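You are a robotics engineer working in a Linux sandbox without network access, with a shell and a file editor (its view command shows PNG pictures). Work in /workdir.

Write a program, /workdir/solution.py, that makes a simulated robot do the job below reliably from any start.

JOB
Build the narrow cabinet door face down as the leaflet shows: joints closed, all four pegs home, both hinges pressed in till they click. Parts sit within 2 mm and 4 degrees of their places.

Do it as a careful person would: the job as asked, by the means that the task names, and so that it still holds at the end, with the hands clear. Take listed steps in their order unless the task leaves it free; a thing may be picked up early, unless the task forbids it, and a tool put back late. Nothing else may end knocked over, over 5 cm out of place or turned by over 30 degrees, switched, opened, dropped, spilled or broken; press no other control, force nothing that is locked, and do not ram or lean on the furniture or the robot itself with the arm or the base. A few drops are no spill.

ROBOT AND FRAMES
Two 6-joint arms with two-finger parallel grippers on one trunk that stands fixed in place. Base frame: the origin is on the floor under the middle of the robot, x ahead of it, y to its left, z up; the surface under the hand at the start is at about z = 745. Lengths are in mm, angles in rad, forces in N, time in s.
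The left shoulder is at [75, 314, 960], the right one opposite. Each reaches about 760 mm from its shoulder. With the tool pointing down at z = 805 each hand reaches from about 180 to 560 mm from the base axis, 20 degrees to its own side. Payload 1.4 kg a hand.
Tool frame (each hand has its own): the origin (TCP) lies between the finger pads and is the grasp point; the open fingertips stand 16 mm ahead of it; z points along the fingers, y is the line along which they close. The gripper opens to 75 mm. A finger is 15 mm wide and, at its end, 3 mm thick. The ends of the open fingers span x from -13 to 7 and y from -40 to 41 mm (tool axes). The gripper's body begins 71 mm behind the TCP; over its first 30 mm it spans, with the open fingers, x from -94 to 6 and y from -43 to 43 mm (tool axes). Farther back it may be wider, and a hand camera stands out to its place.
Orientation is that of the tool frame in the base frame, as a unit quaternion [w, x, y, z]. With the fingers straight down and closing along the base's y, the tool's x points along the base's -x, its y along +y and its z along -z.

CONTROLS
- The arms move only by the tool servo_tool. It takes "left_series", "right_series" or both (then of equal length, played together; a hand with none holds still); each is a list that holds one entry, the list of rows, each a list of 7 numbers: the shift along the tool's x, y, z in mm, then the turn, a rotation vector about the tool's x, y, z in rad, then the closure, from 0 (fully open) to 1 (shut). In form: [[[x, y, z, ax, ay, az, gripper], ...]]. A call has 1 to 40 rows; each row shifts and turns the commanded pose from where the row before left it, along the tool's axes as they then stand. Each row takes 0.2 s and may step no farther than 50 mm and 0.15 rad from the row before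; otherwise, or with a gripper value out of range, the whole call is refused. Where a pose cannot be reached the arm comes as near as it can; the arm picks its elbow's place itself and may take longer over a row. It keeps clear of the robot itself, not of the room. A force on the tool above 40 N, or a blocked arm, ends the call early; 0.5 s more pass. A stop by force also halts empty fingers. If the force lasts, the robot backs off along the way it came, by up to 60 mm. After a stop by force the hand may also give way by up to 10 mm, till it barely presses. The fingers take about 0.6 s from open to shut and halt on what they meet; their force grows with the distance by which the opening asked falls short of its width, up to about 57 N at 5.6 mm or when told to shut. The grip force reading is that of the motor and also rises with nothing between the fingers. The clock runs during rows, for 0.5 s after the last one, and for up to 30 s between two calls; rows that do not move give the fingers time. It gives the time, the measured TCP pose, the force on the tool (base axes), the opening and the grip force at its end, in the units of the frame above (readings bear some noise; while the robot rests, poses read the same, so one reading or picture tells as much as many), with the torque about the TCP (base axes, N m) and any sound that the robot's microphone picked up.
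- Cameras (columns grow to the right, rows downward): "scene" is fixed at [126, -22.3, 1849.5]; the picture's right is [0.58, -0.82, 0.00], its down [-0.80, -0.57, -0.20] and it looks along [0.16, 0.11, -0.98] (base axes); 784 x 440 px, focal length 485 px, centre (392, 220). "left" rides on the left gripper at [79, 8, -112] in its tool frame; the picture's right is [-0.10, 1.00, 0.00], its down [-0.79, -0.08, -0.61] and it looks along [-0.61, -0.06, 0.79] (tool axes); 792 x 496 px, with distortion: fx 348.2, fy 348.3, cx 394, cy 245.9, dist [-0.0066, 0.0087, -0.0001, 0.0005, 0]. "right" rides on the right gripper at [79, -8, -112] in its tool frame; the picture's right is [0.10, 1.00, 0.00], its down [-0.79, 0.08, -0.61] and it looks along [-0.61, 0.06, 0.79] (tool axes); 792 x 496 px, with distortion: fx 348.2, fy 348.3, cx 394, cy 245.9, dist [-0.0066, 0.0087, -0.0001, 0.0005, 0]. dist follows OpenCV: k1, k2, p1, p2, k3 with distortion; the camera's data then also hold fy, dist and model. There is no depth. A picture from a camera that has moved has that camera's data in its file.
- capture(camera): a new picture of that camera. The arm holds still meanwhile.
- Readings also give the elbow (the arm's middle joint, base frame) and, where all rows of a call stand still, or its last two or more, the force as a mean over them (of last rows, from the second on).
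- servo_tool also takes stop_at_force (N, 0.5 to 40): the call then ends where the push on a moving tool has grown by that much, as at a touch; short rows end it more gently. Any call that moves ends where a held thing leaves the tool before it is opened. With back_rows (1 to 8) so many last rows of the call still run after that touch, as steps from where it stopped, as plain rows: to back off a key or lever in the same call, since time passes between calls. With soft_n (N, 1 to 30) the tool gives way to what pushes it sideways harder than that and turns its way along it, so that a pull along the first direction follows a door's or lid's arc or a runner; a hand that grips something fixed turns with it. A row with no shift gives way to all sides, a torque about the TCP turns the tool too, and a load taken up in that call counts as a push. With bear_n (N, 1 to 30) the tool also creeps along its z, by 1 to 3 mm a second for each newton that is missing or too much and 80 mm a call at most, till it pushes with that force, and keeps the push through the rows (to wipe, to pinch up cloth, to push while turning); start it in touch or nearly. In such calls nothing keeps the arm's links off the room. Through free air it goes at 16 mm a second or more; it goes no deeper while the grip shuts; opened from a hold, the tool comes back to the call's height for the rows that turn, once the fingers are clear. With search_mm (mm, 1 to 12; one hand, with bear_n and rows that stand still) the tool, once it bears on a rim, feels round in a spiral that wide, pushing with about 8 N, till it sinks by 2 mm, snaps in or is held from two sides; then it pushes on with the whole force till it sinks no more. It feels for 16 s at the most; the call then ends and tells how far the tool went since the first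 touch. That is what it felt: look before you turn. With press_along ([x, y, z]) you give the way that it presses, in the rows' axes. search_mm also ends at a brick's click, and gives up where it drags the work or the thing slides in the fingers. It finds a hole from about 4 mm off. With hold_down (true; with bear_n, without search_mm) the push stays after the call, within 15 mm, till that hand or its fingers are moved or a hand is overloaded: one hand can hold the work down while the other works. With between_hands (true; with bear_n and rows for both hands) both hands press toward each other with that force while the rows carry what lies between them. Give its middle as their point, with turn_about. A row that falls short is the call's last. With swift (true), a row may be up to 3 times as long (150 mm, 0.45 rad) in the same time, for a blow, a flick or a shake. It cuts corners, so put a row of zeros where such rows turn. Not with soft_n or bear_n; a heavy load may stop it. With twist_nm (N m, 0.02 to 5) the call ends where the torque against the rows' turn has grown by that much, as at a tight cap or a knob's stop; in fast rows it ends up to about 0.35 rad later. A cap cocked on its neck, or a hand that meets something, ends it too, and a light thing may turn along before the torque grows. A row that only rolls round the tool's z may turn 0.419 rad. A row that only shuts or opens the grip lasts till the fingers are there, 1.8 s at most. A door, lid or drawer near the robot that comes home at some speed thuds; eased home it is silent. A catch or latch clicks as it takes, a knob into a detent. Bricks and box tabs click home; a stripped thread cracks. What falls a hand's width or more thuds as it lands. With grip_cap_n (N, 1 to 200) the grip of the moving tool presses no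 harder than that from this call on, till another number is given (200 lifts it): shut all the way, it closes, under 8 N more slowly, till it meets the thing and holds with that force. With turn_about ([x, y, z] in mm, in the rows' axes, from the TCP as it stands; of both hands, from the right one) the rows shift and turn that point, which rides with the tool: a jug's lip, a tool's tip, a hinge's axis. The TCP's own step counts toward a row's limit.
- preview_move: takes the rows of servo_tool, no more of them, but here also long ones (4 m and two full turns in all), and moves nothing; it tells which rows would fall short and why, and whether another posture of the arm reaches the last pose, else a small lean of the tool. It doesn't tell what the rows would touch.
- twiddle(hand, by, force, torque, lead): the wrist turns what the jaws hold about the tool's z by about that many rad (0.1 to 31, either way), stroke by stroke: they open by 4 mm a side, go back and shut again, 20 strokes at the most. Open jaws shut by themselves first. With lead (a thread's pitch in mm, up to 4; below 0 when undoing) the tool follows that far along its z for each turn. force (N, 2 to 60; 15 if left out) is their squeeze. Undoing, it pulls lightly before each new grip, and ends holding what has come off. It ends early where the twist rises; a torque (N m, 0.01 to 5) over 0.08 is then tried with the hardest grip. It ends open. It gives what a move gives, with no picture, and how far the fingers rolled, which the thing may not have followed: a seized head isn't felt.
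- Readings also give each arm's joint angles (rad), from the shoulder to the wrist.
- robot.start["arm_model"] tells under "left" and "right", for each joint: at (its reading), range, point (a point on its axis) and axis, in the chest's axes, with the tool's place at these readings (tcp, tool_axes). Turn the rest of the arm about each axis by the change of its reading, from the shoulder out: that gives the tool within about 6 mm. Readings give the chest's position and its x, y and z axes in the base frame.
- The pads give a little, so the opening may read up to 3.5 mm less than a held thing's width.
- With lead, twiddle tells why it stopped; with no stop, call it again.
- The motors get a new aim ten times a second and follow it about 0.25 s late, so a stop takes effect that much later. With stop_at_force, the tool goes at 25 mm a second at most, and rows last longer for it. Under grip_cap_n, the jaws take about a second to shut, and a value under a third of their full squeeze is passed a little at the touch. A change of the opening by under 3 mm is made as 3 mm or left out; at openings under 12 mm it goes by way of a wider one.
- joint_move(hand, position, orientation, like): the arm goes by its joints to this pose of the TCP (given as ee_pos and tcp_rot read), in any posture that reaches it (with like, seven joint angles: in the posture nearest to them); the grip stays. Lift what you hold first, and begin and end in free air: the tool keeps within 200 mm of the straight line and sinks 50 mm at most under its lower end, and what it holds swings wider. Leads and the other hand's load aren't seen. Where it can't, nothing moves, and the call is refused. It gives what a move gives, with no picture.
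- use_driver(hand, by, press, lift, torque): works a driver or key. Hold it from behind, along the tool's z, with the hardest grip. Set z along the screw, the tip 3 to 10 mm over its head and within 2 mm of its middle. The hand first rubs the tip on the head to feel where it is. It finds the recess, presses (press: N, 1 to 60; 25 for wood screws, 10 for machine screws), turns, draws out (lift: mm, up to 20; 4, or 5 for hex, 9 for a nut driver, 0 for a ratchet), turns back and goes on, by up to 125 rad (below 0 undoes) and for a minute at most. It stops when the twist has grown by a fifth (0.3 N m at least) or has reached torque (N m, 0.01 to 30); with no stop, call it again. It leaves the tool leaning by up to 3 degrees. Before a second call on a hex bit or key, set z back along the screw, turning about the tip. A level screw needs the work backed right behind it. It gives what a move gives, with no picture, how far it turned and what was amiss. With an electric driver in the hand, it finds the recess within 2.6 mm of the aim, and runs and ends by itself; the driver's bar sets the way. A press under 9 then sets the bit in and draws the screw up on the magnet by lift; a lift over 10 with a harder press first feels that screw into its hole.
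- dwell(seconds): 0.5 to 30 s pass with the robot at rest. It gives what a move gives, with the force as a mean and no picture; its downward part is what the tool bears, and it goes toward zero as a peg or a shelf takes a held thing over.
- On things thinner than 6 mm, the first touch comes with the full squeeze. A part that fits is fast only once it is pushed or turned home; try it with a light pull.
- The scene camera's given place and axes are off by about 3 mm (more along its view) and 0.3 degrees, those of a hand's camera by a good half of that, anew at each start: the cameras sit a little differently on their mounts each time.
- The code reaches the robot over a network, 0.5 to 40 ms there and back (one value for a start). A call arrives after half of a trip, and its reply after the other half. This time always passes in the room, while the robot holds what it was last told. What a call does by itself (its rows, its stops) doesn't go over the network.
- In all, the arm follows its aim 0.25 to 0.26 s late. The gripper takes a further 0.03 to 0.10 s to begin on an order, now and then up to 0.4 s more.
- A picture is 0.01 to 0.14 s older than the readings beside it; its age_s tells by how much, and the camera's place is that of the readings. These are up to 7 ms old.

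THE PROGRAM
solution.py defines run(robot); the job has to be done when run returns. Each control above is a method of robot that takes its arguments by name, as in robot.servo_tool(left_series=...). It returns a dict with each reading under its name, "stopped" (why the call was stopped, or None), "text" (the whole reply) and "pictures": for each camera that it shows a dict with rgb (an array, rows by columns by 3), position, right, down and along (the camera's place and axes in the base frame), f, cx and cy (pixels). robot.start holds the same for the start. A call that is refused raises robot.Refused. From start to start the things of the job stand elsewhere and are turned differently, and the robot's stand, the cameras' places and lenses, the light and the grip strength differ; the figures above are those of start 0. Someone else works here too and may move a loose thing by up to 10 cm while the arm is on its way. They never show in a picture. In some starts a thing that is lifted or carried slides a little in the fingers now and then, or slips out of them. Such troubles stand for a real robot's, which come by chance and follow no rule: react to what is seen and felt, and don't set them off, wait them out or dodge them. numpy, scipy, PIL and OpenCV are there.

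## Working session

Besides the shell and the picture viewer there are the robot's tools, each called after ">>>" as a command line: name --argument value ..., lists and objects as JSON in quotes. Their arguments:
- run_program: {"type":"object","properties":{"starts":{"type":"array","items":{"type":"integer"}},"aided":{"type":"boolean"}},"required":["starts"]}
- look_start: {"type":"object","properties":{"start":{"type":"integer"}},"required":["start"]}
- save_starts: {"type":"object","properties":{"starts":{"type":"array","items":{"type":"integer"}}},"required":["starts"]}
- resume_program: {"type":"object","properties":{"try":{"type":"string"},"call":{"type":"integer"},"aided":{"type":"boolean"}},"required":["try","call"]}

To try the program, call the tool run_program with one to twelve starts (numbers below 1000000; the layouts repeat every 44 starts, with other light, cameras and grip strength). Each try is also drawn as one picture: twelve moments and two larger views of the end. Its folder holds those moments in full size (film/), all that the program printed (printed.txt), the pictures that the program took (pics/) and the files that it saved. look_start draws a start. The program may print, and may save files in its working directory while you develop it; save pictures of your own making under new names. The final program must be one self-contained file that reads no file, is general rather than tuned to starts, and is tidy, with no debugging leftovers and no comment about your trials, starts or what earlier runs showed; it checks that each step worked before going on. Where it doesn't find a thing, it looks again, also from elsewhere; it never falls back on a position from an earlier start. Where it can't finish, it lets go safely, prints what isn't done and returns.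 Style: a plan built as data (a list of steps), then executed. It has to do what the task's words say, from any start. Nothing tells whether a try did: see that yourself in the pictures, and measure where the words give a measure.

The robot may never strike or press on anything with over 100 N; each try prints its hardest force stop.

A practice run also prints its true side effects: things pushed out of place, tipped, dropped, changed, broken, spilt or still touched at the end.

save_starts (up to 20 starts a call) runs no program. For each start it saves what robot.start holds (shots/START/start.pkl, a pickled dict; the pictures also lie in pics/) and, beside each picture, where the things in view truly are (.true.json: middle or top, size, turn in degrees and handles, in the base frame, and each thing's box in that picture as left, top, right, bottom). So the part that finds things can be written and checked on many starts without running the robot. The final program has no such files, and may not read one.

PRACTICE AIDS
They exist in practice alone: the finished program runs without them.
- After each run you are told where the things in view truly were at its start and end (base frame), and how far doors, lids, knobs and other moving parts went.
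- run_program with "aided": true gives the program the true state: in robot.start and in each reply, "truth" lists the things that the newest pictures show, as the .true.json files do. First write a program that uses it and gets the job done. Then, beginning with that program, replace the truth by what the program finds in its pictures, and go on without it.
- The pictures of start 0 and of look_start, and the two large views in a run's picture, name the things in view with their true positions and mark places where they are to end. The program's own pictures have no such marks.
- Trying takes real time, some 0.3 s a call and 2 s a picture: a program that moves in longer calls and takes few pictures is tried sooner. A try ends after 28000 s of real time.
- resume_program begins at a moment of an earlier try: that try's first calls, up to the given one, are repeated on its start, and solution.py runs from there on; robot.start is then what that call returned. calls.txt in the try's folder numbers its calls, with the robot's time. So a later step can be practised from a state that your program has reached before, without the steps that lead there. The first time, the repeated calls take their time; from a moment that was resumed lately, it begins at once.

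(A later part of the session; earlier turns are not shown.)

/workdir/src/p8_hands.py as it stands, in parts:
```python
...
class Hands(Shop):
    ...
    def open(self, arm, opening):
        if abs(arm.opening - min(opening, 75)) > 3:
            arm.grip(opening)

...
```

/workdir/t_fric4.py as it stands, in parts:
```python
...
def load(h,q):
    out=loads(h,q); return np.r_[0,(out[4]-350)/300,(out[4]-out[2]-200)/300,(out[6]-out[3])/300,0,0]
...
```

```bash
cd /workdir && cat src/p5_arm.py src/p7_parts.py
```

```text
from p4_chart import *
# ---------------------------------------------------------------- driving one arm

LEADS = np.array([(-0.9, 6.1), (-3.1, 21.6), (-2.5, 14.4), (0.3, 13.2), (0, 14.8), (-0.7, 13.5)]) / 1000
LEADS_PER_LOAD = np.array([(0, 0), (-7.9, 20.3), (-5.3, 6.6), (-3, 6), (0, 0), (0, 0)]) / 1000
LEAD_SPREAD = np.array([variances(0.003, 0.002)] * 6)
SCATTER = np.array([0.0015, 0.003, 0.0045, 0.002, 0.0013, 0.002])
PITCHING = np.array([0, 1, 1, 1, 0, 0], bool)
SUBSETS = [np.array(bits, bool) for bits in itertools.product((0, 1), repeat=6)]


class Arm:
    """Moves a soft arm by its joints' aims, which are set ahead of the goal by the friction and by the force wanted."""

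    def __init__(self, robot, hand, chart):
        self.robot, self.hand, self.chart = robot, hand, chart
        self.reply = robot.start
        self.q = read_joints(self.reply, hand)
        self.aim, self.strain = self.q.copy(), np.zeros(6)
        self.learnt, self.unsure = np.zeros((6, 2)), LEAD_SPREAD.copy()
        self.closure, self.load, self.hold, self.pinch, self.width = 0.0, None, np.eye(4), np.zeros(3), 0.0
        self.in_step, self.heard = True, ''

    def leads(self, q):
        """Each joint's bias and friction: it comes to rest behind its aim by the one, plus or minus the other."""
        bias, friction = (LEADS + LEADS_PER_LOAD * loads(self.hand, q)[:, None] + self.learnt).T
        return bias, np.maximum(friction, 0.003)

    @property
    def effort(self):
        """Which way each joint was last driven against its friction, and how far it is strained beyond that."""
        bias, friction = self.leads(self.q)
        lead = self.aim - self.q - bias
        way = np.clip((lead - self.strain) / friction, -1, 1)
        return np.array([way, lead - friction * way])

    @property
    def give(self):
        """How far the true joints lie from their readings by play and flex."""
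        errors = self.chart.errors[self.hand]
        return (np.array([errors[PLAY], errors[FLEX]]) * self.effort).sum(0)

    @property
    def tool(self):
        return self.chart.tool(self.hand, self.q, self.effort)

    @property
    def opening(self):
        return self.reply[self.hand + '_opening']

    @property
    def holds(self):
        """Whether the fingers stand as far apart as they did on the load."""
        return self.load is not None and self.opening > self.width - 2.5

    @property
    def clicked(self):
        return 'snap' in self.heard or 'click' in self.heard

    @property
    def force(self):
        """What the tool presses with."""
        return -np.array(self.reply.get(self.hand + '_mean force', self.reply[self.hand + '_ft_force']))

    def presses(self, times=1.0):
        """Whether the force is so many times more than friction and a load can account for."""
        return abs(self.force[2]) > 3.5 * times or np.linalg.norm(self.force[:2]) > 5.5 * times

    def joints(self, T, margin=0.06):
        """The joints for the true tool pose T, or None where that leaves too little room to press and correct."""
        q = self.chart.joints(self.hand, T)
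        if q is None or q[2] < 0.5 or (q < JOINT_LOW + margin).any() or (q > JOINT_HIGH - margin).any():
            return None
        return q

    def take_in(self, reply):
        q = read_joints(reply, self.hand)
        self.chart.travelled(self.hand, np.linalg.norm(q - self.q))
        self.reply, self.q = reply, q
        self.heard += str(reply.get('heard') or '')
        if self.load:
            self.load.T = self.tool @ self.hold

    def send(self, aims, rest=2, pace=35.0, **options):
        """Plays the aims as rows; returns whether all of them ran."""
        rows, here = [], forward(self.hand, self.aim)
        for aim in aims:
            start, aim = self.aim, np.clip(aim, JOINT_LOW + 0.005, JOINT_HIGH - 0.005)
            move = gap(here, forward(self.hand, aim))
            count = int(max(np.linalg.norm(move[:3]) / pace, np.linalg.norm(move[3:]) / 0.11, abs(aim - start).max() / 0.15)) + 1
            for k in range(1, count + 1):
                there = forward(self.hand, start + (aim - start) * k / count)
                step = inv(here) @ there
                rows.append([*map(float, step[:3, 3]), *map(float, rotvec(step)), self.closure])
                here = there
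            self.aim = aim
        rows += [[0.0] * 6 + [self.closure]] * rest
        for first in range(0, len(rows), 40):
            self.take_in(self.robot.servo_tool(**{self.hand + '_series': [rows[first:first + 40]]}, **options))
            if self.reply['stopped'] or 'out of reach' in self.reply['text']:
                self.lose_aim()
                return False
        return True

    def lose_aim(self):
        self.aim, self.in_step = self.q.copy(), False
        self.strain, self.learnt = np.zeros(6), np.zeros((6, 2))

    def resync(self, anyway=False):
        """Makes the commanded pose known again after a stop; the hand has to be in free air."""
        if self.in_step and not anyway:
            return
        T = forward(self.hand, self.q)
        x, y, z, w = Rotation.from_matrix(T[:3, :3]).as_quat()
        aim = self.q.copy()
        try:
            self.take_in(self.robot.joint_move(hand=self.hand, position=T[:3, 3].tolist(), orientation=[w, x, y, z],
                                               like=self.reply[self.hand + '_joint angles']))
        except self.robot.Refused:
            return
        self.aim, self.in_step = aim, True
        self.strain, self.learnt = np.zeros(6), np.zeros((6, 2))

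    def grip(self, opening, rest=4):
        self.closure = float(np.clip(1 - opening / 75, 0, 1))
        self.send([], rest)

    def strain_for(self, force, point):
        """How far the aims have to lead for the tool to press with force at a point of the tool frame."""
        return self.rates(point)[:3].T @ np.array(force, float) / 1000 / STIFFNESS

    def follow(self, path, force=(0, 0, 0), point=(0, 0, 0), free=True, rest=2, pace=35.0, calm=False):
        """Runs along a list of joint positions, pressing with force; in free air it learns the friction.

        With calm, the pitching joints that are not to move are left to their friction, so that no jitter shifts them.
        """
        play, spring = self.chart.errors[self.hand][PLAY], 1 - self.chart.errors[self.hand][FLEX]
        before, last, way = self.q.copy(), self.q + self.give, np.zeros(6)
        old, aims, (bias, friction) = self.strain, [], self.leads(self.q)
        aim = self.q + bias + np.clip(self.aim - spring * old - self.q - bias, -friction, friction) * ~(PITCHING & calm)
        self.strain = self.strain_for(force, point) + (self.strain_for(UP * self.load.weight, self.hold[:3, 3]) if self.load else 0)
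        for k, q in enumerate(path):
            moves = abs(q - last) > 0.0012
            way, last = np.where(moves, np.sign(q - last), way), np.where(moves, q, last)
            bias, friction = self.leads(q)
            aim = np.where(moves, q + (friction - play) * way + bias, aim)
            aims.append(aim + spring * (old + (self.strain - old) * min(1, (k + 1) / min(len(path), 4))))
        if not self.send(aims, rest, pace):
            reason = self.reply['stopped'] or 'the pose is out of reach'
            note('stopped', self.reply['text'][:300])
            trouble = Setback if 'left the tool' in reason else Blocked if self.reply['stopped'] or not free else OutOfReach
            raise trouble('the %s arm was stopped: %s' % (self.hand, reason))
        trace(self, way, before, free)
        if free and self.presses(2.2):
            raise Setback('the %s hand has met something' % self.hand)
        if free and not self.presses():
            self.learn(way, self.q - before)

    def learn(self, way, moved):
        """A Kalman filter for each joint's bias and friction, fed with how far it has come to rest behind its aim."""
        kept = np.exp(-3 * np.linalg.norm(moved) - 0.08)
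        self.learnt *= (kept if self.in_step else 1, kept)
        self.unsure = kept ** 2 * self.unsure + (1 - kept ** 2) * LEAD_SPREAD * (1 if self.in_step else 4, 1)
        bias, friction = self.leads(self.q)
        miss = np.clip(self.aim - self.strain - self.q - bias - friction * way, -0.015, 0.015)
        H = np.c_[np.ones(6), way] * ((way != 0) & ((abs(moved) > 0.002) | (miss * way > 0)))[:, None]
        PH = np.einsum('jab,jb->ja', self.unsure, H)
        gain = PH / ((PH * H).sum(1) + 0.003 ** 2)[:, None]
        self.unsure -= gain[:, :, None] * PH[:, None]
        self.learnt += gain * miss[:, None]

    def line(self, T, start=None, step=8.0):
        """The joint positions along the straight way to the true tool pose T."""
        start = self.tool if start is None else start
        move = gap(start, T)
        count = int(max(np.linalg.norm(move[:3]) / step, np.linalg.norm(move[3:]) / (0.005 * step))) + 1
        path = [self.joints(nudge(start, move * k / count), 0.01) for k in range(1, count + 1)]
        if any(q is None for q in path):
            raise OutOfReach('the %s arm cannot reach that far' % self.hand)
        return path

    def straight(self, T, step=8.0, **how):
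        self.follow(self.line(T, step=step), **how)

    def press(self, force, point):
        """Bears down with force from where the tool stands; a soft arm that does so may count as blocked."""
        with contextlib.suppress(Blocked):
            self.follow([self.q + self.give] * 4, -UP * force, point, free=False, rest=3)

    def ease(self, way, back=0.6):
        """Stops pressing along way."""
        self.straight(at(*-back * way) @ self.tool, free=False, pace=12.0)
        self.unburden()

    def unburden(self):
        """Draws the aims back till the tool hardly presses, so that nothing jumps when it comes free."""
        for again in range(7):
            if not self.presses(1.3):
                return
            if again:
                self.learnt[:, 0] -= 0.8 * self.strain_for(self.force, (0, 0, 0))
                self.in_step = False
            self.strain = np.zeros(6)
            self.send([self.q + self.leads(self.q)[0]], pace=12.0)

    def miss(self, T, point=(0, 0, 0)):
        tool = self.tool
        return np.r_[apply(T, point) - apply(tool, point), rotvec(T[:3, :3] @ tool[:3, :3].T)]

    def rates(self, point):
        """How a point of the tool moves with each joint."""
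        return jacobian(self.hand, self.q + self.chart.errors[self.hand][OFFSETS], point)

    def fall(self, point):
        """How a point of the tool moves for each mm that the shoulder alone lowers it."""
        return self.rates(point)[:3, 1] / -self.rates(point)[2, 1]

    def stoop(self, drop, point):
        """Lowers a point of the tool gently by the shoulder alone, so that it stays on a known arc."""
        floor = apply(self.tool, point)[2] - min(drop, 10)
        for extra in (0, 2, 5):
            left = apply(self.tool, point)[2] - floor
            if left > 0.8 and not self.presses(1.3):
                self.follow([self.q + self.give + np.eye(6)[1] * (left + extra) / -self.rates(point)[2, 1]], free=False, pace=4.0, calm=True)

    def astray(self, T, tolerance, point, way=UP):
        """The miss in tolerances, and the weights that give it; the first two are taken across way."""
        weights = np.eye(6)
        weights[:2, 2] = -way[:2] / way[2]
        weights /= np.array(tolerance, float)[:, None]
        return weights @ self.miss(T, point), weights

    def settle(self, T, tolerance, point=(0, 0, 0), way=UP, tries=7, **how):
        """Corrects until a point of the tool is within tolerance of its place, by as few and as fine joints as will do."""
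        for k in range(tries):
            miss, weights = self.astray(T, tolerance, point, way)
            if abs(miss).max() <= 1 + 0.2 * k:
                return
            if (abs(miss) > np.maximum(1, np.repeat((4, 0.04), 3) / tolerance)).any():
                self.straight(T, point=point, **how)
                continue
            J = weights @ self.rates(point)
            scatter = SCATTER / np.where(PITCHING, max(np.sin(self.q[2] - 0.24), 0.2), 1)
            options = []
            for used in SUBSETS[1:]:
                A = J[:, used]
                step = np.zeros(6)
                step[used] = np.linalg.solve(A.T @ A + 100 * np.eye(used.sum()), A.T @ miss)
                step /= max(1, abs(step).max() / 0.04)
                options.append((np.sum((miss - J @ step) ** 2) + 0.3 * np.sum((A * scatter[used]) ** 2), step))
            step = min(options, key=lambda option: option[0])[1]
            self.follow([self.q + self.give + step], point=point, pace=6.0, calm=True, **how)
from p6_shop import *
# ---------------------------------------------------------------- the parts and how they are gripped

PEG_LYING = pose(ry(np.pi / 2), (0, 0, 3.75))


class Grip:
    """A tool pose in a part's frame, with the part's width between the fingers; slant is how level the camera's sight of it is."""

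    def __init__(self, yaw, pitch, centre, depth, width, cost, frame=np.eye(4)):
        R = rz(yaw) @ ry(pitch) @ DOWN
        self.T = frame @ pose(R, np.array(centre) + R @ (depth * FINGER_AXIS - FINGERTIP))
        self.width, self.cost, self.slant = width, cost, np.linalg.norm(unit(apply(self.T, (79, 0, -112)))[:2])


def flat_grips(yaw, width, height, shifts, most=40, clear=3.0, cost=0.0, frame=np.eye(4)):
    """Grips from above, leaning by most degrees at most, on a part that lies on the board, with the fingertips just clear of that."""
    grips = []
    for flip, pitch, shift in itertools.product((0, np.pi), np.arange(-most, most + 1, 10) * DEG, shifts):
        depth = (height - clear - 6.5 * abs(np.sin(pitch))) / -(ry(pitch) @ DOWN @ FINGER_AXIS)[2]
        grips.append(Grip(yaw + flip, pitch, rz(yaw) @ (shift, 0, height), depth, width, cost + (pitch / 0.6) ** 2 + (shift / 30) ** 2, frame))
    return grips


def hinge_grips():
    """Grips on the hinge's arm, and across its cup for where the arm cannot be got at."""
    holds = ((58, 11), (58, 5), (66, 4), (50, 5), (42, 6.5), (34, 5), (47, 1.5))
    grips = [Grip(flip, pitch * DEG, (1, 0, height), depth, 16, (11 - depth) / 10 + (depth < 4))
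             for flip in (0, np.pi) for pitch in range(-150, 151, 10) for height, depth in holds]
    grips += [Grip(flip, pitch * DEG, (0, 0, 3), 3, 35, 5) for flip in (0, np.pi) for pitch in range(-130, 131, 10)]
    return [grip for grip in grips if clearance(hand_body(grip.width + 4), grip.T, HINGE, np.eye(4)) > 1.0]


def peg_grips():
    """Grips on the peg's upper end, some so slanting that they take it lying; and plain ones to lay it elsewhere."""
    holds = [(pitch, 31, 7 - abs(pitch) / 25, (pitch / 35) ** 2) for pitch in range(-50, 51, 10)]
    holds += [(side * pitch, 29, depth, 4) for side in (1, -1) for pitch, depth in ((45, -2.2), (52, -1.2), (60, -0.3))]
    grips = [Grip(yaw * DEG, pitch * DEG, (0, 0, height), depth, 8, cost) for yaw in range(0, 360, 15) for pitch, height, depth, cost in holds]
    middle = inv(PEG_LYING) @ at(x=18)
    grips += flat_grips(0, 8, 4, (0, -12, 12), 30, 2.2, 1, middle)
    return grips + [grip for yaw in (78, 90, 102) for grip in flat_grips(yaw * DEG, 36, 4, (-5, 0, 5), 10, 2.2, 5 + (yaw != 90), middle)]


def door_parts():
    def around(span, step):
        return np.arange(0, span, step) * DEG

    level = np.eye(4)
    stile = flat_grips(np.pi / 2, 52, 10, (0, -20, 20, -40, 40))
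    rail = flat_grips(0, 52, 10, (0,)) + [Grip(yaw, pitch * DEG, (0, 0, 19), 4.5 - abs(pitch) / 12, 48, 6)
                                          for yaw in (np.pi / 2, -np.pi / 2) for pitch in (-20, 0, 20)]
    rail += flat_grips(0, 34, 9.5, (-41, 41), 30, cost=8)
    hinge, hinge_rests = hinge_grips(), [(level, around(360, 30)), (FLANGE_DOWN, around(360, 15))]
    peg, peg_rests = peg_grips(), [(level, [0]), (PEG_LYING, around(180, 10) + np.pi / 2)]
    parts = [Thing('bored stile', BORED_STILE, 0.5, 1.5, [(level, around(360, 4))], 2, stile),
             Thing('plain stile', PLAIN_STILE, 0.4, 1.6, [(level, around(360, 4))], 2, stile),
             Thing('panel', PANEL, 0.5, 0.6, [(level, around(360, 5))], 1, flat_grips(np.pi / 2, 59, 9, (0, -20, 20)))]
    parts += [Thing('rail', RAIL, 0.47, 0.3, [(level, around(180, 12))], 2, rail) for _ in range(2)]
    parts += [Thing('hinge', HINGE, 0.3, 0.6, hinge_rests, 1, hinge, [(FLANGE_UP, around(360, 15))]) for _ in range(2)]
    return parts + [Thing('peg', PEG, 0.45, 0.0, peg_rests, 1, peg) for _ in range(4)]
```

```bash
cd /workdir && cat src/p2_shapes.py; cat stub.py devrun.py; cat old/cfg_drop.py | head -3; ls runs | tail -50 | tr '\n' ' '
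```

```text
from p1_geometry import *
# ---------------------------------------------------------------- shapes


class Solid:
    """A convex body: its planes, and its edges with the normals of the two faces that meet there."""

    def __init__(self, corners):
        self.corners = np.array(corners, float)
        hull = ConvexHull(self.corners)
        faces = hull.equations
        self.planes = np.unique(np.round(faces, 5), axis=0)
        self.edges = [(*self.corners[np.delete(triangle, k)], faces[i, :3], faces[j, :3])
                      for i, (triangle, neighbours) in enumerate(zip(hull.simplices, hull.neighbors))
                      for k, j in enumerate(neighbours) if j > i and faces[i, :3] @ faces[j, :3] < 0.9999]

    def distance(self, points):
        return (points @ self.planes[:, :3].T + self.planes[:, 3]).max(1)

    def hides(self, eye, points, grow=-0.3):
        normals = self.planes[:, :3]
        slope = (points - eye) @ normals.T
        cut = -(normals @ eye + self.planes[:, 3] - grow) / np.where(slope == 0, 1e-9, slope)
        enter, leave = np.where(slope < 0, cut, 0).max(1), np.where(slope >= 0, cut, 1).min(1)
        return np.maximum(enter, 0) < np.minimum(leave, 1)


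class Blot:
    """A dark hole, in front of which a dark thing's outline cannot be told."""

    def __init__(self, x, y, z, radius):
        self.centre, self.radius = np.array([x, y, z], float), radius

    def hides(self, eye, points, grow):
        return np.linalg.norm(np.cross(unit(points - eye), self.centre - eye), axis=1) < self.radius + grow


def box(xs, ys, zs):
    return Solid(list(itertools.product(xs, ys, zs)))


def drum(x, y, rings, sides=20):
    angles = np.arange(sides) * 2 * np.pi / sides
    return Solid([(x + r * np.cos(a), y + r * np.sin(a), z) for r, z in rings for a in angles])


class Body:
    """Convex solids with points along their edges, to measure clearances."""

    def __init__(self, solids, step=7.0):
        self.solids = solids
        self.corners = np.vstack([s.corners for s in solids])
        inner = [a + t * (b - a) for s in solids for a, b, _, _ in s.edges
                 for t in np.linspace(0, 1, int(np.linalg.norm(b - a) / step) + 2)[1:-1]]
        self.points = np.vstack([self.corners] + inner + [s.corners.mean(0) for s in solids])
        self.low, self.high = self.corners.min(0), self.corners.max(0)
        self.middle, self.radius = (self.low + self.high) / 2, np.linalg.norm(self.high - self.low) / 2

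    def distance(self, points, enough):
        near = points[(np.maximum(self.low - points, points - self.high) < enough).all(1)]
        return min([enough] + [s.distance(near).min() for s in self.solids]) if len(near) else enough


def clearance(a, place_a, b, place_b, enough=30.0):
    """The distance between two bodies, below zero where they overlap, and no more than enough."""
    T = inv(place_b) @ place_a
    middle = apply(T, a.middle)
    if np.linalg.norm(middle - np.clip(middle, b.low, b.high)) > a.radius + enough:
        return enough
    return min(b.distance(apply(T, a.points), enough), a.distance(apply(inv(T), b.points), enough))


class Shape(Body):
    """A body with the edges that a camera sees: outlines, creases, and lines and holes on its faces.

    A bright shape is lighter than what is around it; contrast is how strong its edges are likely to be.
    """
    SMOOTH, CREASE, LINE, HOLE = range(4)

    def __init__(self, solids, holes=(), lines=(), step=3.0, bright=True, contrast=1.0):
        super().__init__(solids)
        self.bright, self.contrast, self.blots = bright, contrast, [Blot(*hole) for hole in holes]
        edges = [(a, b, n, m, (n - m) * np.sign(round(n[2] - m[2], 2)), self.CREASE if n @ m < 0.5 else self.SMOOTH)
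                 for s in solids for a, b, n, m in s.edges]
        edges += [(np.array(a, float), np.array(b, float), n, n, light, self.LINE) for a, b, n, light in lines]
        rows = []
        for a, b, n, m, light, kind in edges:
            length = np.linalg.norm(b - a)
            count = max(1, round(min(length / step, 5 * np.sqrt(length / step))))
            rows += [np.r_[a + (k + 0.5) / count * (b - a), (b - a) / length, n, m, light, kind] for k in range(count)]
        for x, y, z, r in holes:
            for a in np.linspace(0, 2 * np.pi, int(np.clip(2.5 * r, 12, 32)), endpoint=False):
                c, s = np.cos(a), np.sin(a)
                rows.append(np.r_[x + r * c, y + r * s, z, -s, c, 0, UP, UP, c, s, 0, self.HOLE])
        rows = np.array(rows)
        bare = [s.distance(rows[:, :3] + 0.3 * rows[:, k:k + 3]) > 0.1 for s in solids for k in (6, 9)]
        rows = rows[np.all(bare, 0) | (rows[:, 15] >= self.LINE)]
        self.edge, self.tangent, self.face_a, self.face_b, self.light = np.split(rows[:, :15], 5, axis=1)
        self.kind = rows[:, 15]

    def seen_from(self, eye):
        """Which edge points show from eye, and toward which side of each the picture is lighter."""
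        toward = unit(eye - self.edge)
        a, b = (self.face_a * toward).sum(1), (self.face_b * toward).sum(1)
        outline = (a > 0) != (b > 0)
        shows = outline | ((a > 0) & (b > 0) & (self.kind != self.SMOOTH))
        index = np.flatnonzero(shows & ((self.kind < self.LINE) | (a > 0.2)))
        for s in self.solids:
            index = index[~s.hides(eye, self.edge[index])]
        return index, np.where(outline[:, None], -(self.face_a + self.face_b), self.light)[index]


class Outline:
    """Lines that are seen whole, from one side."""
    bright, contrast = False, 1.0

    def __init__(self, lines, step=2.0):
        pieces = [(a + t * (b - a), unit(b - a)) for line in lines for a, b in zip(line, line[1:])
                  for t in np.arange(0.5, np.linalg.norm(b - a), step) / np.linalg.norm(b - a)]
        self.edge, self.tangent = np.array(pieces).transpose(1, 0, 2)
        self.kind = np.full(len(pieces), Shape.LINE)

    def seen_from(self, eye):
        return np.arange(len(self.edge)), 0 * self.edge


def stile_shape(bored):
    holes = [(-12, y, 19, 4.15) for y in (-124, 124)]
    if bored:
        holes += [(3.5, y, 19, 17.6) for y in (-62, 62)] + [(-6, y + d, 19, 4.15) for y in (-62, 62) for d in (-24.5, 24.5)]
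    return Shape([box((-26, 26), (-150, 150), (0, 19))], holes, [((-26, -141, 13), (-26, 141, 13), (-1, 0, 0), UP)])


def rail_shape():
    tenons = [Solid([(s * x, y, 9.5 + z * half) for x, half in ((24, 3), (48, 3), (52, 1.5)) for y in (-17, 17) for z in (-1, 1)])
              for s in (1, -1)]
    body = [box((-24, 24), (-26, 26), (13, 19)), box((-24, 24), (-19, 26), (6, 13)), box((-24, 24), (-26, 26), (0, 6))]
    return Shape(body + tenons, [(x, 0, 12.5, 4.4) for x in (-38, 38)], step=2)


def hinge_shape():
    cup = [drum(0, 0, [(16, 0), (17.4, 2.2), (17.4, 12)], 24), drum(0, 0, [(18, 12), (18, 13)], 24)]
    flange = [box((-18.25, 0.5), (-32, 32), (12, 13))]
    dowels = [drum(-9.5, y, [(2.5, 0.5), (4.1, 3), (4.1, 12)], 10) for y in (-24.5, 24.5)]
    arm = [box((-4, 6.5), (-5.5, 5.5), (12, 23.5)), box((-5.5, 7.75), (-8, 8), (23.5, 72))]
    return Shape(cup + flange + dowels + arm, step=2, bright=False)


BORED_STILE, PLAIN_STILE, RAIL, HINGE = stile_shape(True), stile_shape(False), rail_shape(), hinge_shape()
FLANGE_DOWN, FLANGE_UP = pose(ry(-105 * DEG), (0, 0, 21)), pose(ry(99 * DEG), (0, 0, 20))
PROPPED = [pose(ry(pitch * DEG), (0, 0, height)) for pitch, height in ((-82, 16), (-120, 38), (78, 15), (115, 37))]
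PANEL = Shape([box((-29.5, 29.5), (-103, 103), (6.5, 12)), box((-17, 17), (-91, 91), (0, 6.5))])
PEG = Shape([drum(0, 0, [(2.55, 0), (3.75, 2), (3.75, 34), (2.55, 36)], 12)], step=1.5, bright=False, contrast=0.4)
HELD_PEG = Shape(PEG.solids, [(0, 0, 36, 2.55)], step=1.5, bright=False, contrast=0.4)

BOARD_Z = 754.0
BOARD, FENCE, PEG_BLOCK = box((-280.5, 254.5), (-410, 410), (-9, 0)), box((31.6, 46), (-160, 160), (0, 14)), box((-62, 12), (223, 292), (0, 12))
BENCH = Shape([BOARD, FENCE, PEG_BLOCK], step=5, bright=False)
PEG_STORE = [(-50, 235), (-50, 280), (0, 235), (0, 280)]
BENCH.blots = [Blot(x, y, 12, 4.6) for x, y in PEG_STORE]
LEAFLET = Body([Solid([(x, y, z) for x, z in ((52, 0), (218, 275), (250, 275), (250, 0)) for y in (-212, 212)])], 15)
BARE_BOARD = Body([box((-275, 140), (-405, 405), (-1, 0))], 20)
TABLE = Body([box((-900, 900), (-900, 900), (-60, -9))], 2000)
GROUND, FITTINGS = Body([BOARD] + TABLE.solids, 2000), Body([FENCE, PEG_BLOCK])
BESIDE_BOARD = Body([box((-280, 250), (-800, -425), (-9, 40))], 25)
SHELF = box((-100, 175), (-428, 428), (788, 857))
ROBOT = Body([box((-100, 180), (-428, 428), (788, 863))] + [drum(70, y, [(58, 863), (58, 1010)], 10) for y in (-300, 300)], 15)

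FINGER = np.array([(7, 0, 15), (7, 2.5, 15), (-6, 0, 16.4), (-6, 2.5, 16.4), (7, 25, -56), (7, 27, -72), (7, 0, -72),
                   (-60, 0, -50), (-60, 14, -50), (-62, 0, -72), (-62, 27, -72)], float)
FINGER_OUTLINE = np.array([(-43.3, 0, -38), (-5.9, 0, 16.4), (7, 0.5, 13.8), (7, 2.1, 13.8), (7, 7, -13.2), (7, 18.2, -40)])
FINGERTIP = np.array([0.5, 0.0, 15.7])
FINGER_AXIS = np.array([0.3, 0.0, 0.954])
HANDS = {}


def hand_body(opening):
    """The fingers, the palm, the fingers' slides, the wrist and the camera, in the tool frame."""
    half = round(opening / 2)
    if half not in HANDS:
        fingers = [Solid((FINGER + (0, half, 0)) * (1, s, 1)) for s in (1, -1)]
        HANDS[half] = Body(fingers + [box((-94, 7), (-48, 48), (-104, -64)), box((-94, -50), (-half - 22, half + 22), (-72, -50)),
                                      drum(-44, 0, [(36, -104), (36, -200)], 8), box((0, 98), (-26, 26), (-140, -94))])
    return HANDS[half]
import sys; sys.path.insert(0,'/workdir')
from devrun import *
import cfg
def run(robot):
    J,tap=begin(robot,cfg.CKPT)
    try:
        if cfg.CKPT: J.survey=None; del J.survey; type(J).survey=lambda s: None; J.tries.clear()
        if hasattr(cfg,'setup'): cfg.setup(J)
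        left=J.execute([s for k,s in enumerate(PLAN) if k in cfg.STEPS])
        note('END',[s.name for s in left],'time',tap.time,'cpu',time.process_time())
    except BaseException: note(traceback.format_exc())
    finally: end()
"""dev harness: logs calls and views, saves checkpoints"""
import sys,pickle,time,os,traceback,copyreg,io
sys.path.insert(0,'/workdir/src')
import numpy as np
np.set_printoptions(precision=2,suppress=True,linewidth=200)
import p9_job as M
from p9_job import *
from dev import truth_pose
class Tap:
    limit=1500
    def __init__(self,robot):
        self.r=robot; self.start=robot.start; self.Refused=robot.Refused; self.n=0; self.truth=robot.start.get('truth'); self.log=[]; self.pic=None; self.all={}; self.time=0
    def __getattr__(self,name):
        if name.startswith('__'): raise AttributeError(name)
        f=getattr(self.r,name)
        def call(**k):
            if self.n>=self.limit: raise SystemExit('call limit')
            r=f(**k); self.n+=1
            if name=='capture':
                self.truth=r.get('truth'); self.pic=r['pictures'][k['camera']]
            else:
                self.time=r.get('time',self.time); self.log.append((self.n,name,{a:b for a,b in r.items() if a not in('pictures','truth')}))
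            return r
        return call
SHARED={k:v for k,v in vars(M).items() if isinstance(v,Body)}
class P(pickle.Pickler):
    def persistent_id(s,o):
        if isinstance(o,Tap): return 'tap'
        if isinstance(o,Body):
            for k,v in SHARED.items():
                if v is o: return k
class U(pickle.Unpickler):
    def persistent_load(s,k): return s.tap if k=='tap' else SHARED[k]
STATE={}
def hook(J,tap):
    shots=STATE.setdefault('shots',[]); STATE['J']=J; STATE['tap']=tap
    pic,look=type(J).picture,type(J).look
    def picture(self,arm):
        v=pic(self,arm); p=dict(tap.pic); p['rgb']=cv2.imencode('.png',p['rgb'])[1]
        v.shot=dict(n=tap.n,pic=p,truth=tap.truth,arm=v.arm,q=v.q,effort=v.effort,opening=arm.opening,camera=v.camera,tool=v.tool,things=[],wanted=[]); shots.append(v.shot); return v
    def look_(self,arm,*w):
        before={t:t.T for t in self.things}
        v=look(self,arm,*w); self.chart.aim(v)
        v.shot.update(camera=v.camera,tool=v.tool,wanted=[self.things.index(t) for t in w],things=[(t.name,(v.tool@arm.hold if t is arm.load else t.T),v.seen[t].score if t in v.seen else None,t is arm.load) for t in self.things+[self.bench] if t.known]); return v
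    type(J).picture=picture; type(J).look=look_
def save(name):
    J,tap=STATE['J'],STATE['tap']; views=J.views; J.views=[]
    with open(name+'.ckpt','wb') as f: P(f).dump((J,tap.n))
    J.views=views; note('ckpt',name,'call',tap.n)
def begin(robot,ckpt=None):
    tap=Tap(robot)
    if ckpt:
        u=U(open(ckpt,'rb')); u.tap=tap; J,tap.n=u.load()
        fresh=door_parts()
        for a in J.arms:
            if not hasattr(a,'learnt'): a.unsure=LEAD_SPREAD.copy(); a.learnt=np.zeros((6,2))
        if not hasattr(J,'frame_y'): J.frame_y,J.panel_range=None,np.array([-2.,2.])
        for a,b in zip(J.things+[J.bench],fresh+[J.bench]):
            a.grips,a.rests,a.least,a.weight,a.falls=b.grips,list(b.rests),b.least,b.weight,getattr(b,'falls',[])
            for k in ('tumbled','sure','facing'): setattr(a,k,getattr(a,k,False))
        if not hasattr(J,'stands'): J.stands=collections.deque(AROUND)
    else: J=Job(tap)
    hook(J,tap); return J,tap
def end():
    tap=STATE['tap']
    pickle.dump(dict(shots=STATE['shots'],start=dict(tap.start),log=tap.log,trace=TRACE),open('log.pkl','wb'))
    open('notes.txt','w').write('\n'.join(NOTES)+'\n')
NOTES=[]
def note(*a):
    if 'tap' not in STATE: return
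    NOTES.append('[%d] '%STATE['tap'].n+' '.join(('%.2f'%x if isinstance(x,float) else str(x)) for x in a))
    if not isinstance(STATE['tap'].r.start,dict) or STATE['tap'].r.start: open('notes.txt','a').write(NOTES[-1]+'\n')
import builtins; builtins.note=note
TRACE=[]
def trace(arm,way,before,free):
    if 'tap' in STATE: TRACE.append(dict(n=STATE['tap'].n,hand=arm.hand,way=way,before=before,free=free,aim=arm.aim.copy(),strain=arm.strain.copy(),q=arm.q.copy(),bias=arm.leads(arm.q)[0],friction=arm.leads(arm.q)[1],in_step=arm.in_step,force=arm.force,load=arm.load.name if arm.load else None))
builtins.trace=trace
def truths():
    out={}
    for s in STATE['shots']:
        for t in s['truth'] or []: out[(t['name'],tuple(t['centre']))]=t
    return list(out.values())
def cheat(J):
    T=truths(); A=J.bored.T@inv([truth_pose(t) for t in T if 'bored' in t['name']][0])
    for key,ths in (('plain',[J.plain]),('panel',[J.panel]),('rail',J.rails),('hinge',J.hinges)):
        for th,t in zip(ths,[t for t in T if key in t['name']]):
            J.chart.put(th,A@truth_pose(t),variances(2,2,2,.05,.05,.03) if key=='hinge' else variances(2,2,.1,.001,.001,.02)); th.known=True
def survey(J):
    J.spot=lambda *a: None; J.survey(); del J.spot; cheat(J)
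def tell(*keys):
    tap=STATE['tap']; note('TRUTH',*['%s %s y%d t%d;'%(t['name'].split()[-2][:5]+t['name'].split()[-1][:3],[int(c) for c in t['centre']],t['yaw']+90,t['tilt']) for t in tap.truth or [] if any(k in t['name'] for k in keys)])
builtins.tell=tell
builtins.checkpoint=lambda step: save('s%d'%(PLAN.index(step)))
CKPT=None; STEPS=range(12)
import numpy as np, devrun
def setup(J):
042_start8 042_start93 043_start200 043_start201 043_start202 043_start203 043_start204 043_start205 043_start206 043_start207 043_start208 043_start209 043_start210 043_start211 044_start300 044_start301 044_start302 044_start303 044_start304 044_start305 044_start306 044_start307 044_start308 044_start309 044_start310 044_start311 045_start312 045_start313 045_start314 045_start315 045_start316 045_start317 045_start318 045_start319 045_start320 045_start321 045_start322 045_start323 046_start400 046_start401 046_start402 046_start403 046_start404 046_start405 046_start406 046_start407 046_start408 046_start409 046_start410 046_start411 
```

```bash
cd /workdir && cat runs/046_start403/printed.txt | head -30; ls runs/046_start403; ls runs/046_start403/pics | wc -l; ls runs/046_start403/pics | sed -n 170,200p | tr '\n' ' '; sed -n 295,330p runs/046_start403/calls.txt | cut -c1-200; python3 -c "
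import json,glob
f=sorted(glob.glob('shots/*/pics/*scene.true.json'))[0]; print(f); print(json.dumps(json.load(open(f)))[:2500])"
```

```text
Setback: the left arm was stopped: stopped in row 5 (left hand): the held thing left the tool; the commanded pose is now the measured one
Setback: the peg is lost
Setback: the peg is lost
Setback: the peg is lost
Not done: far left peg, far right peg, near right peg, near left peg, left hinge, right hinge, panel centred
calls.txt
film
film.png
pics
printed.txt
solution.py
362
378_left.png 380_left.json 380_left.png 382_left.json 382_left.png 387_right.json 387_right.png 389_right.json 389_right.png 391_right.json 391_right.png 393_right.json 393_right.png 397_right.json 397_right.png 399_right.json 399_right.png 403_left.json 403_left.png 407_right.json 407_right.png 412_left.json 412_left.png 414_left.json 414_left.png 416_left.json 416_left.png 419_left.json 419_left.png 421_left.json 421_left.png 295 511.7 s servo_tool
296 513.1 s servo_tool
297 514.4 s servo_tool
298 515.5 s servo_tool
299 517.1 s servo_tool
300 518.6 s servo_tool
301 520.0 s servo_tool
302 521.5 s servo_tool
303 522.8 s servo_tool
304 525.0 s servo_tool
305 526.7 s servo_tool
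306 531.1 s servo_tool
307 531.1 s capture
308 538.3 s servo_tool
309 542.9 s servo_tool
310 543.6 s joint_move
311 548.2 s servo_tool
312 548.2 s capture
313 550.0 s servo_tool
314 550.1 s capture
315 551.8 s servo_tool
316 553.2 s servo_tool
317 554.5 s servo_tool
318 556.1 s servo_tool
319 556.1 s capture
320 558.0 s servo_tool
321 558.0 s capture
322 559.7 s servo_tool
323 560.9 s servo_tool
324 562.4 s servo_tool
325 564.1 s servo_tool
326 564.9 s joint_move
327 570.0 s servo_tool
328 570.0 s capture
329 574.4 s servo_tool
330 574.4 s capture
shots/0/pics/000_scene.true.json
{"time_s": 0.0, "things": [{"name": "bored stile", "centre": [501.0, 46.0, 763.0], "size": [300.0, 52.0, 19.0], "yaw": -90.0, "tilt": 0, "foot_top_z": [754.0, 773.0], "box": [404, 124, 524, 210]}, {"name": "plain stile", "centre": [367.0, 427.0, 763.0], "size": [300.0, 52.0, 19.0], "yaw": -6.0, "tilt": 0, "foot_top_z": [754.0, 773.0], "box": [246, 72, 350, 177]}, {"name": "door rail", "centre": [266.0, -87.0, 763.0], "size": [52.0, 104.0, 19.0], "yaw": -81.0, "tilt": 0, "foot_top_z": [754.0, 773.0], "box": [438, 263, 467, 307]}, {"name": "door rail", "centre": [310.0, -289.0, 763.0], "size": [52.0, 104.0, 19.0], "yaw": 90.0, "tilt": 0, "foot_top_z": [754.0, 773.0], "box": [548, 297, 561, 327]}, {"name": "raised door panel", "centre": [455.0, -239.0, 760.0], "size": [206.0, 59.0, 12.0], "yaw": -90.0, "tilt": 0, "foot_top_z": [754.0, 766.0], "box": [538, 226, 604, 292]}, {"name": "walnut peg", "centre": [451.0, 326.0, 772.0], "size": [8.0, 8.0, 36.0], "yaw": -90.0, "tilt": 0, "foot_top_z": [754.0, 790.0]}, {"name": "walnut peg", "centre": [451.0, 281.0, 772.0], "size": [8.0, 8.0, 36.0], "yaw": -90.0, "tilt": 0, "foot_top_z": [754.0, 790.0]}, {"name": "walnut peg", "centre": [501.0, 326.0, 772.0],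 "size": [8.0, 8.0, 36.0], "yaw": -90.0, "tilt": 0, "foot_top_z": [754.0, 790.0]}, {"name": "walnut peg", "centre": [501.0, 281.0, 772.0], "size": [8.0, 8.0, 36.0], "yaw": -90.0, "tilt": 0, "foot_top_z": [754.0, 790.0]}, {"name": "press-in hinge", "centre": [290.0, 304.0, 790.0], "size": [64.0, 36.0, 72.0], "yaw": -90.0, "tilt": 0, "foot_top_z": [754.0, 826.0], "box": [305, 164, 332, 191]}, {"name": "press-in hinge", "centre": [224.0, 250.0, 760.0], "size": [64.0, 36.0, 72.0], "yaw": -89.0, "tilt": 117, "foot_top_z": [728.0, 792.0], "box": [311, 194, 341, 229]}, {"name": "door layout board", "centre": [488.0, 46.0, 756.0], "size": [820.0, 535.0, 23.0], "yaw": -90.0, "tilt": 0, "foot_top_z": [745.0, 768.0], "box": [265, 2, 669, 355]}, {"name": "cabinet door leaflet", "centre": [651.0, 46.0, 887.0], "size": [420.0, 193.0, 265.0], "yaw": -90.0, "tilt": 0, "foot_top_z": [754.0, 1019.0], "box": [403, 0, 640, 201]}]}
```

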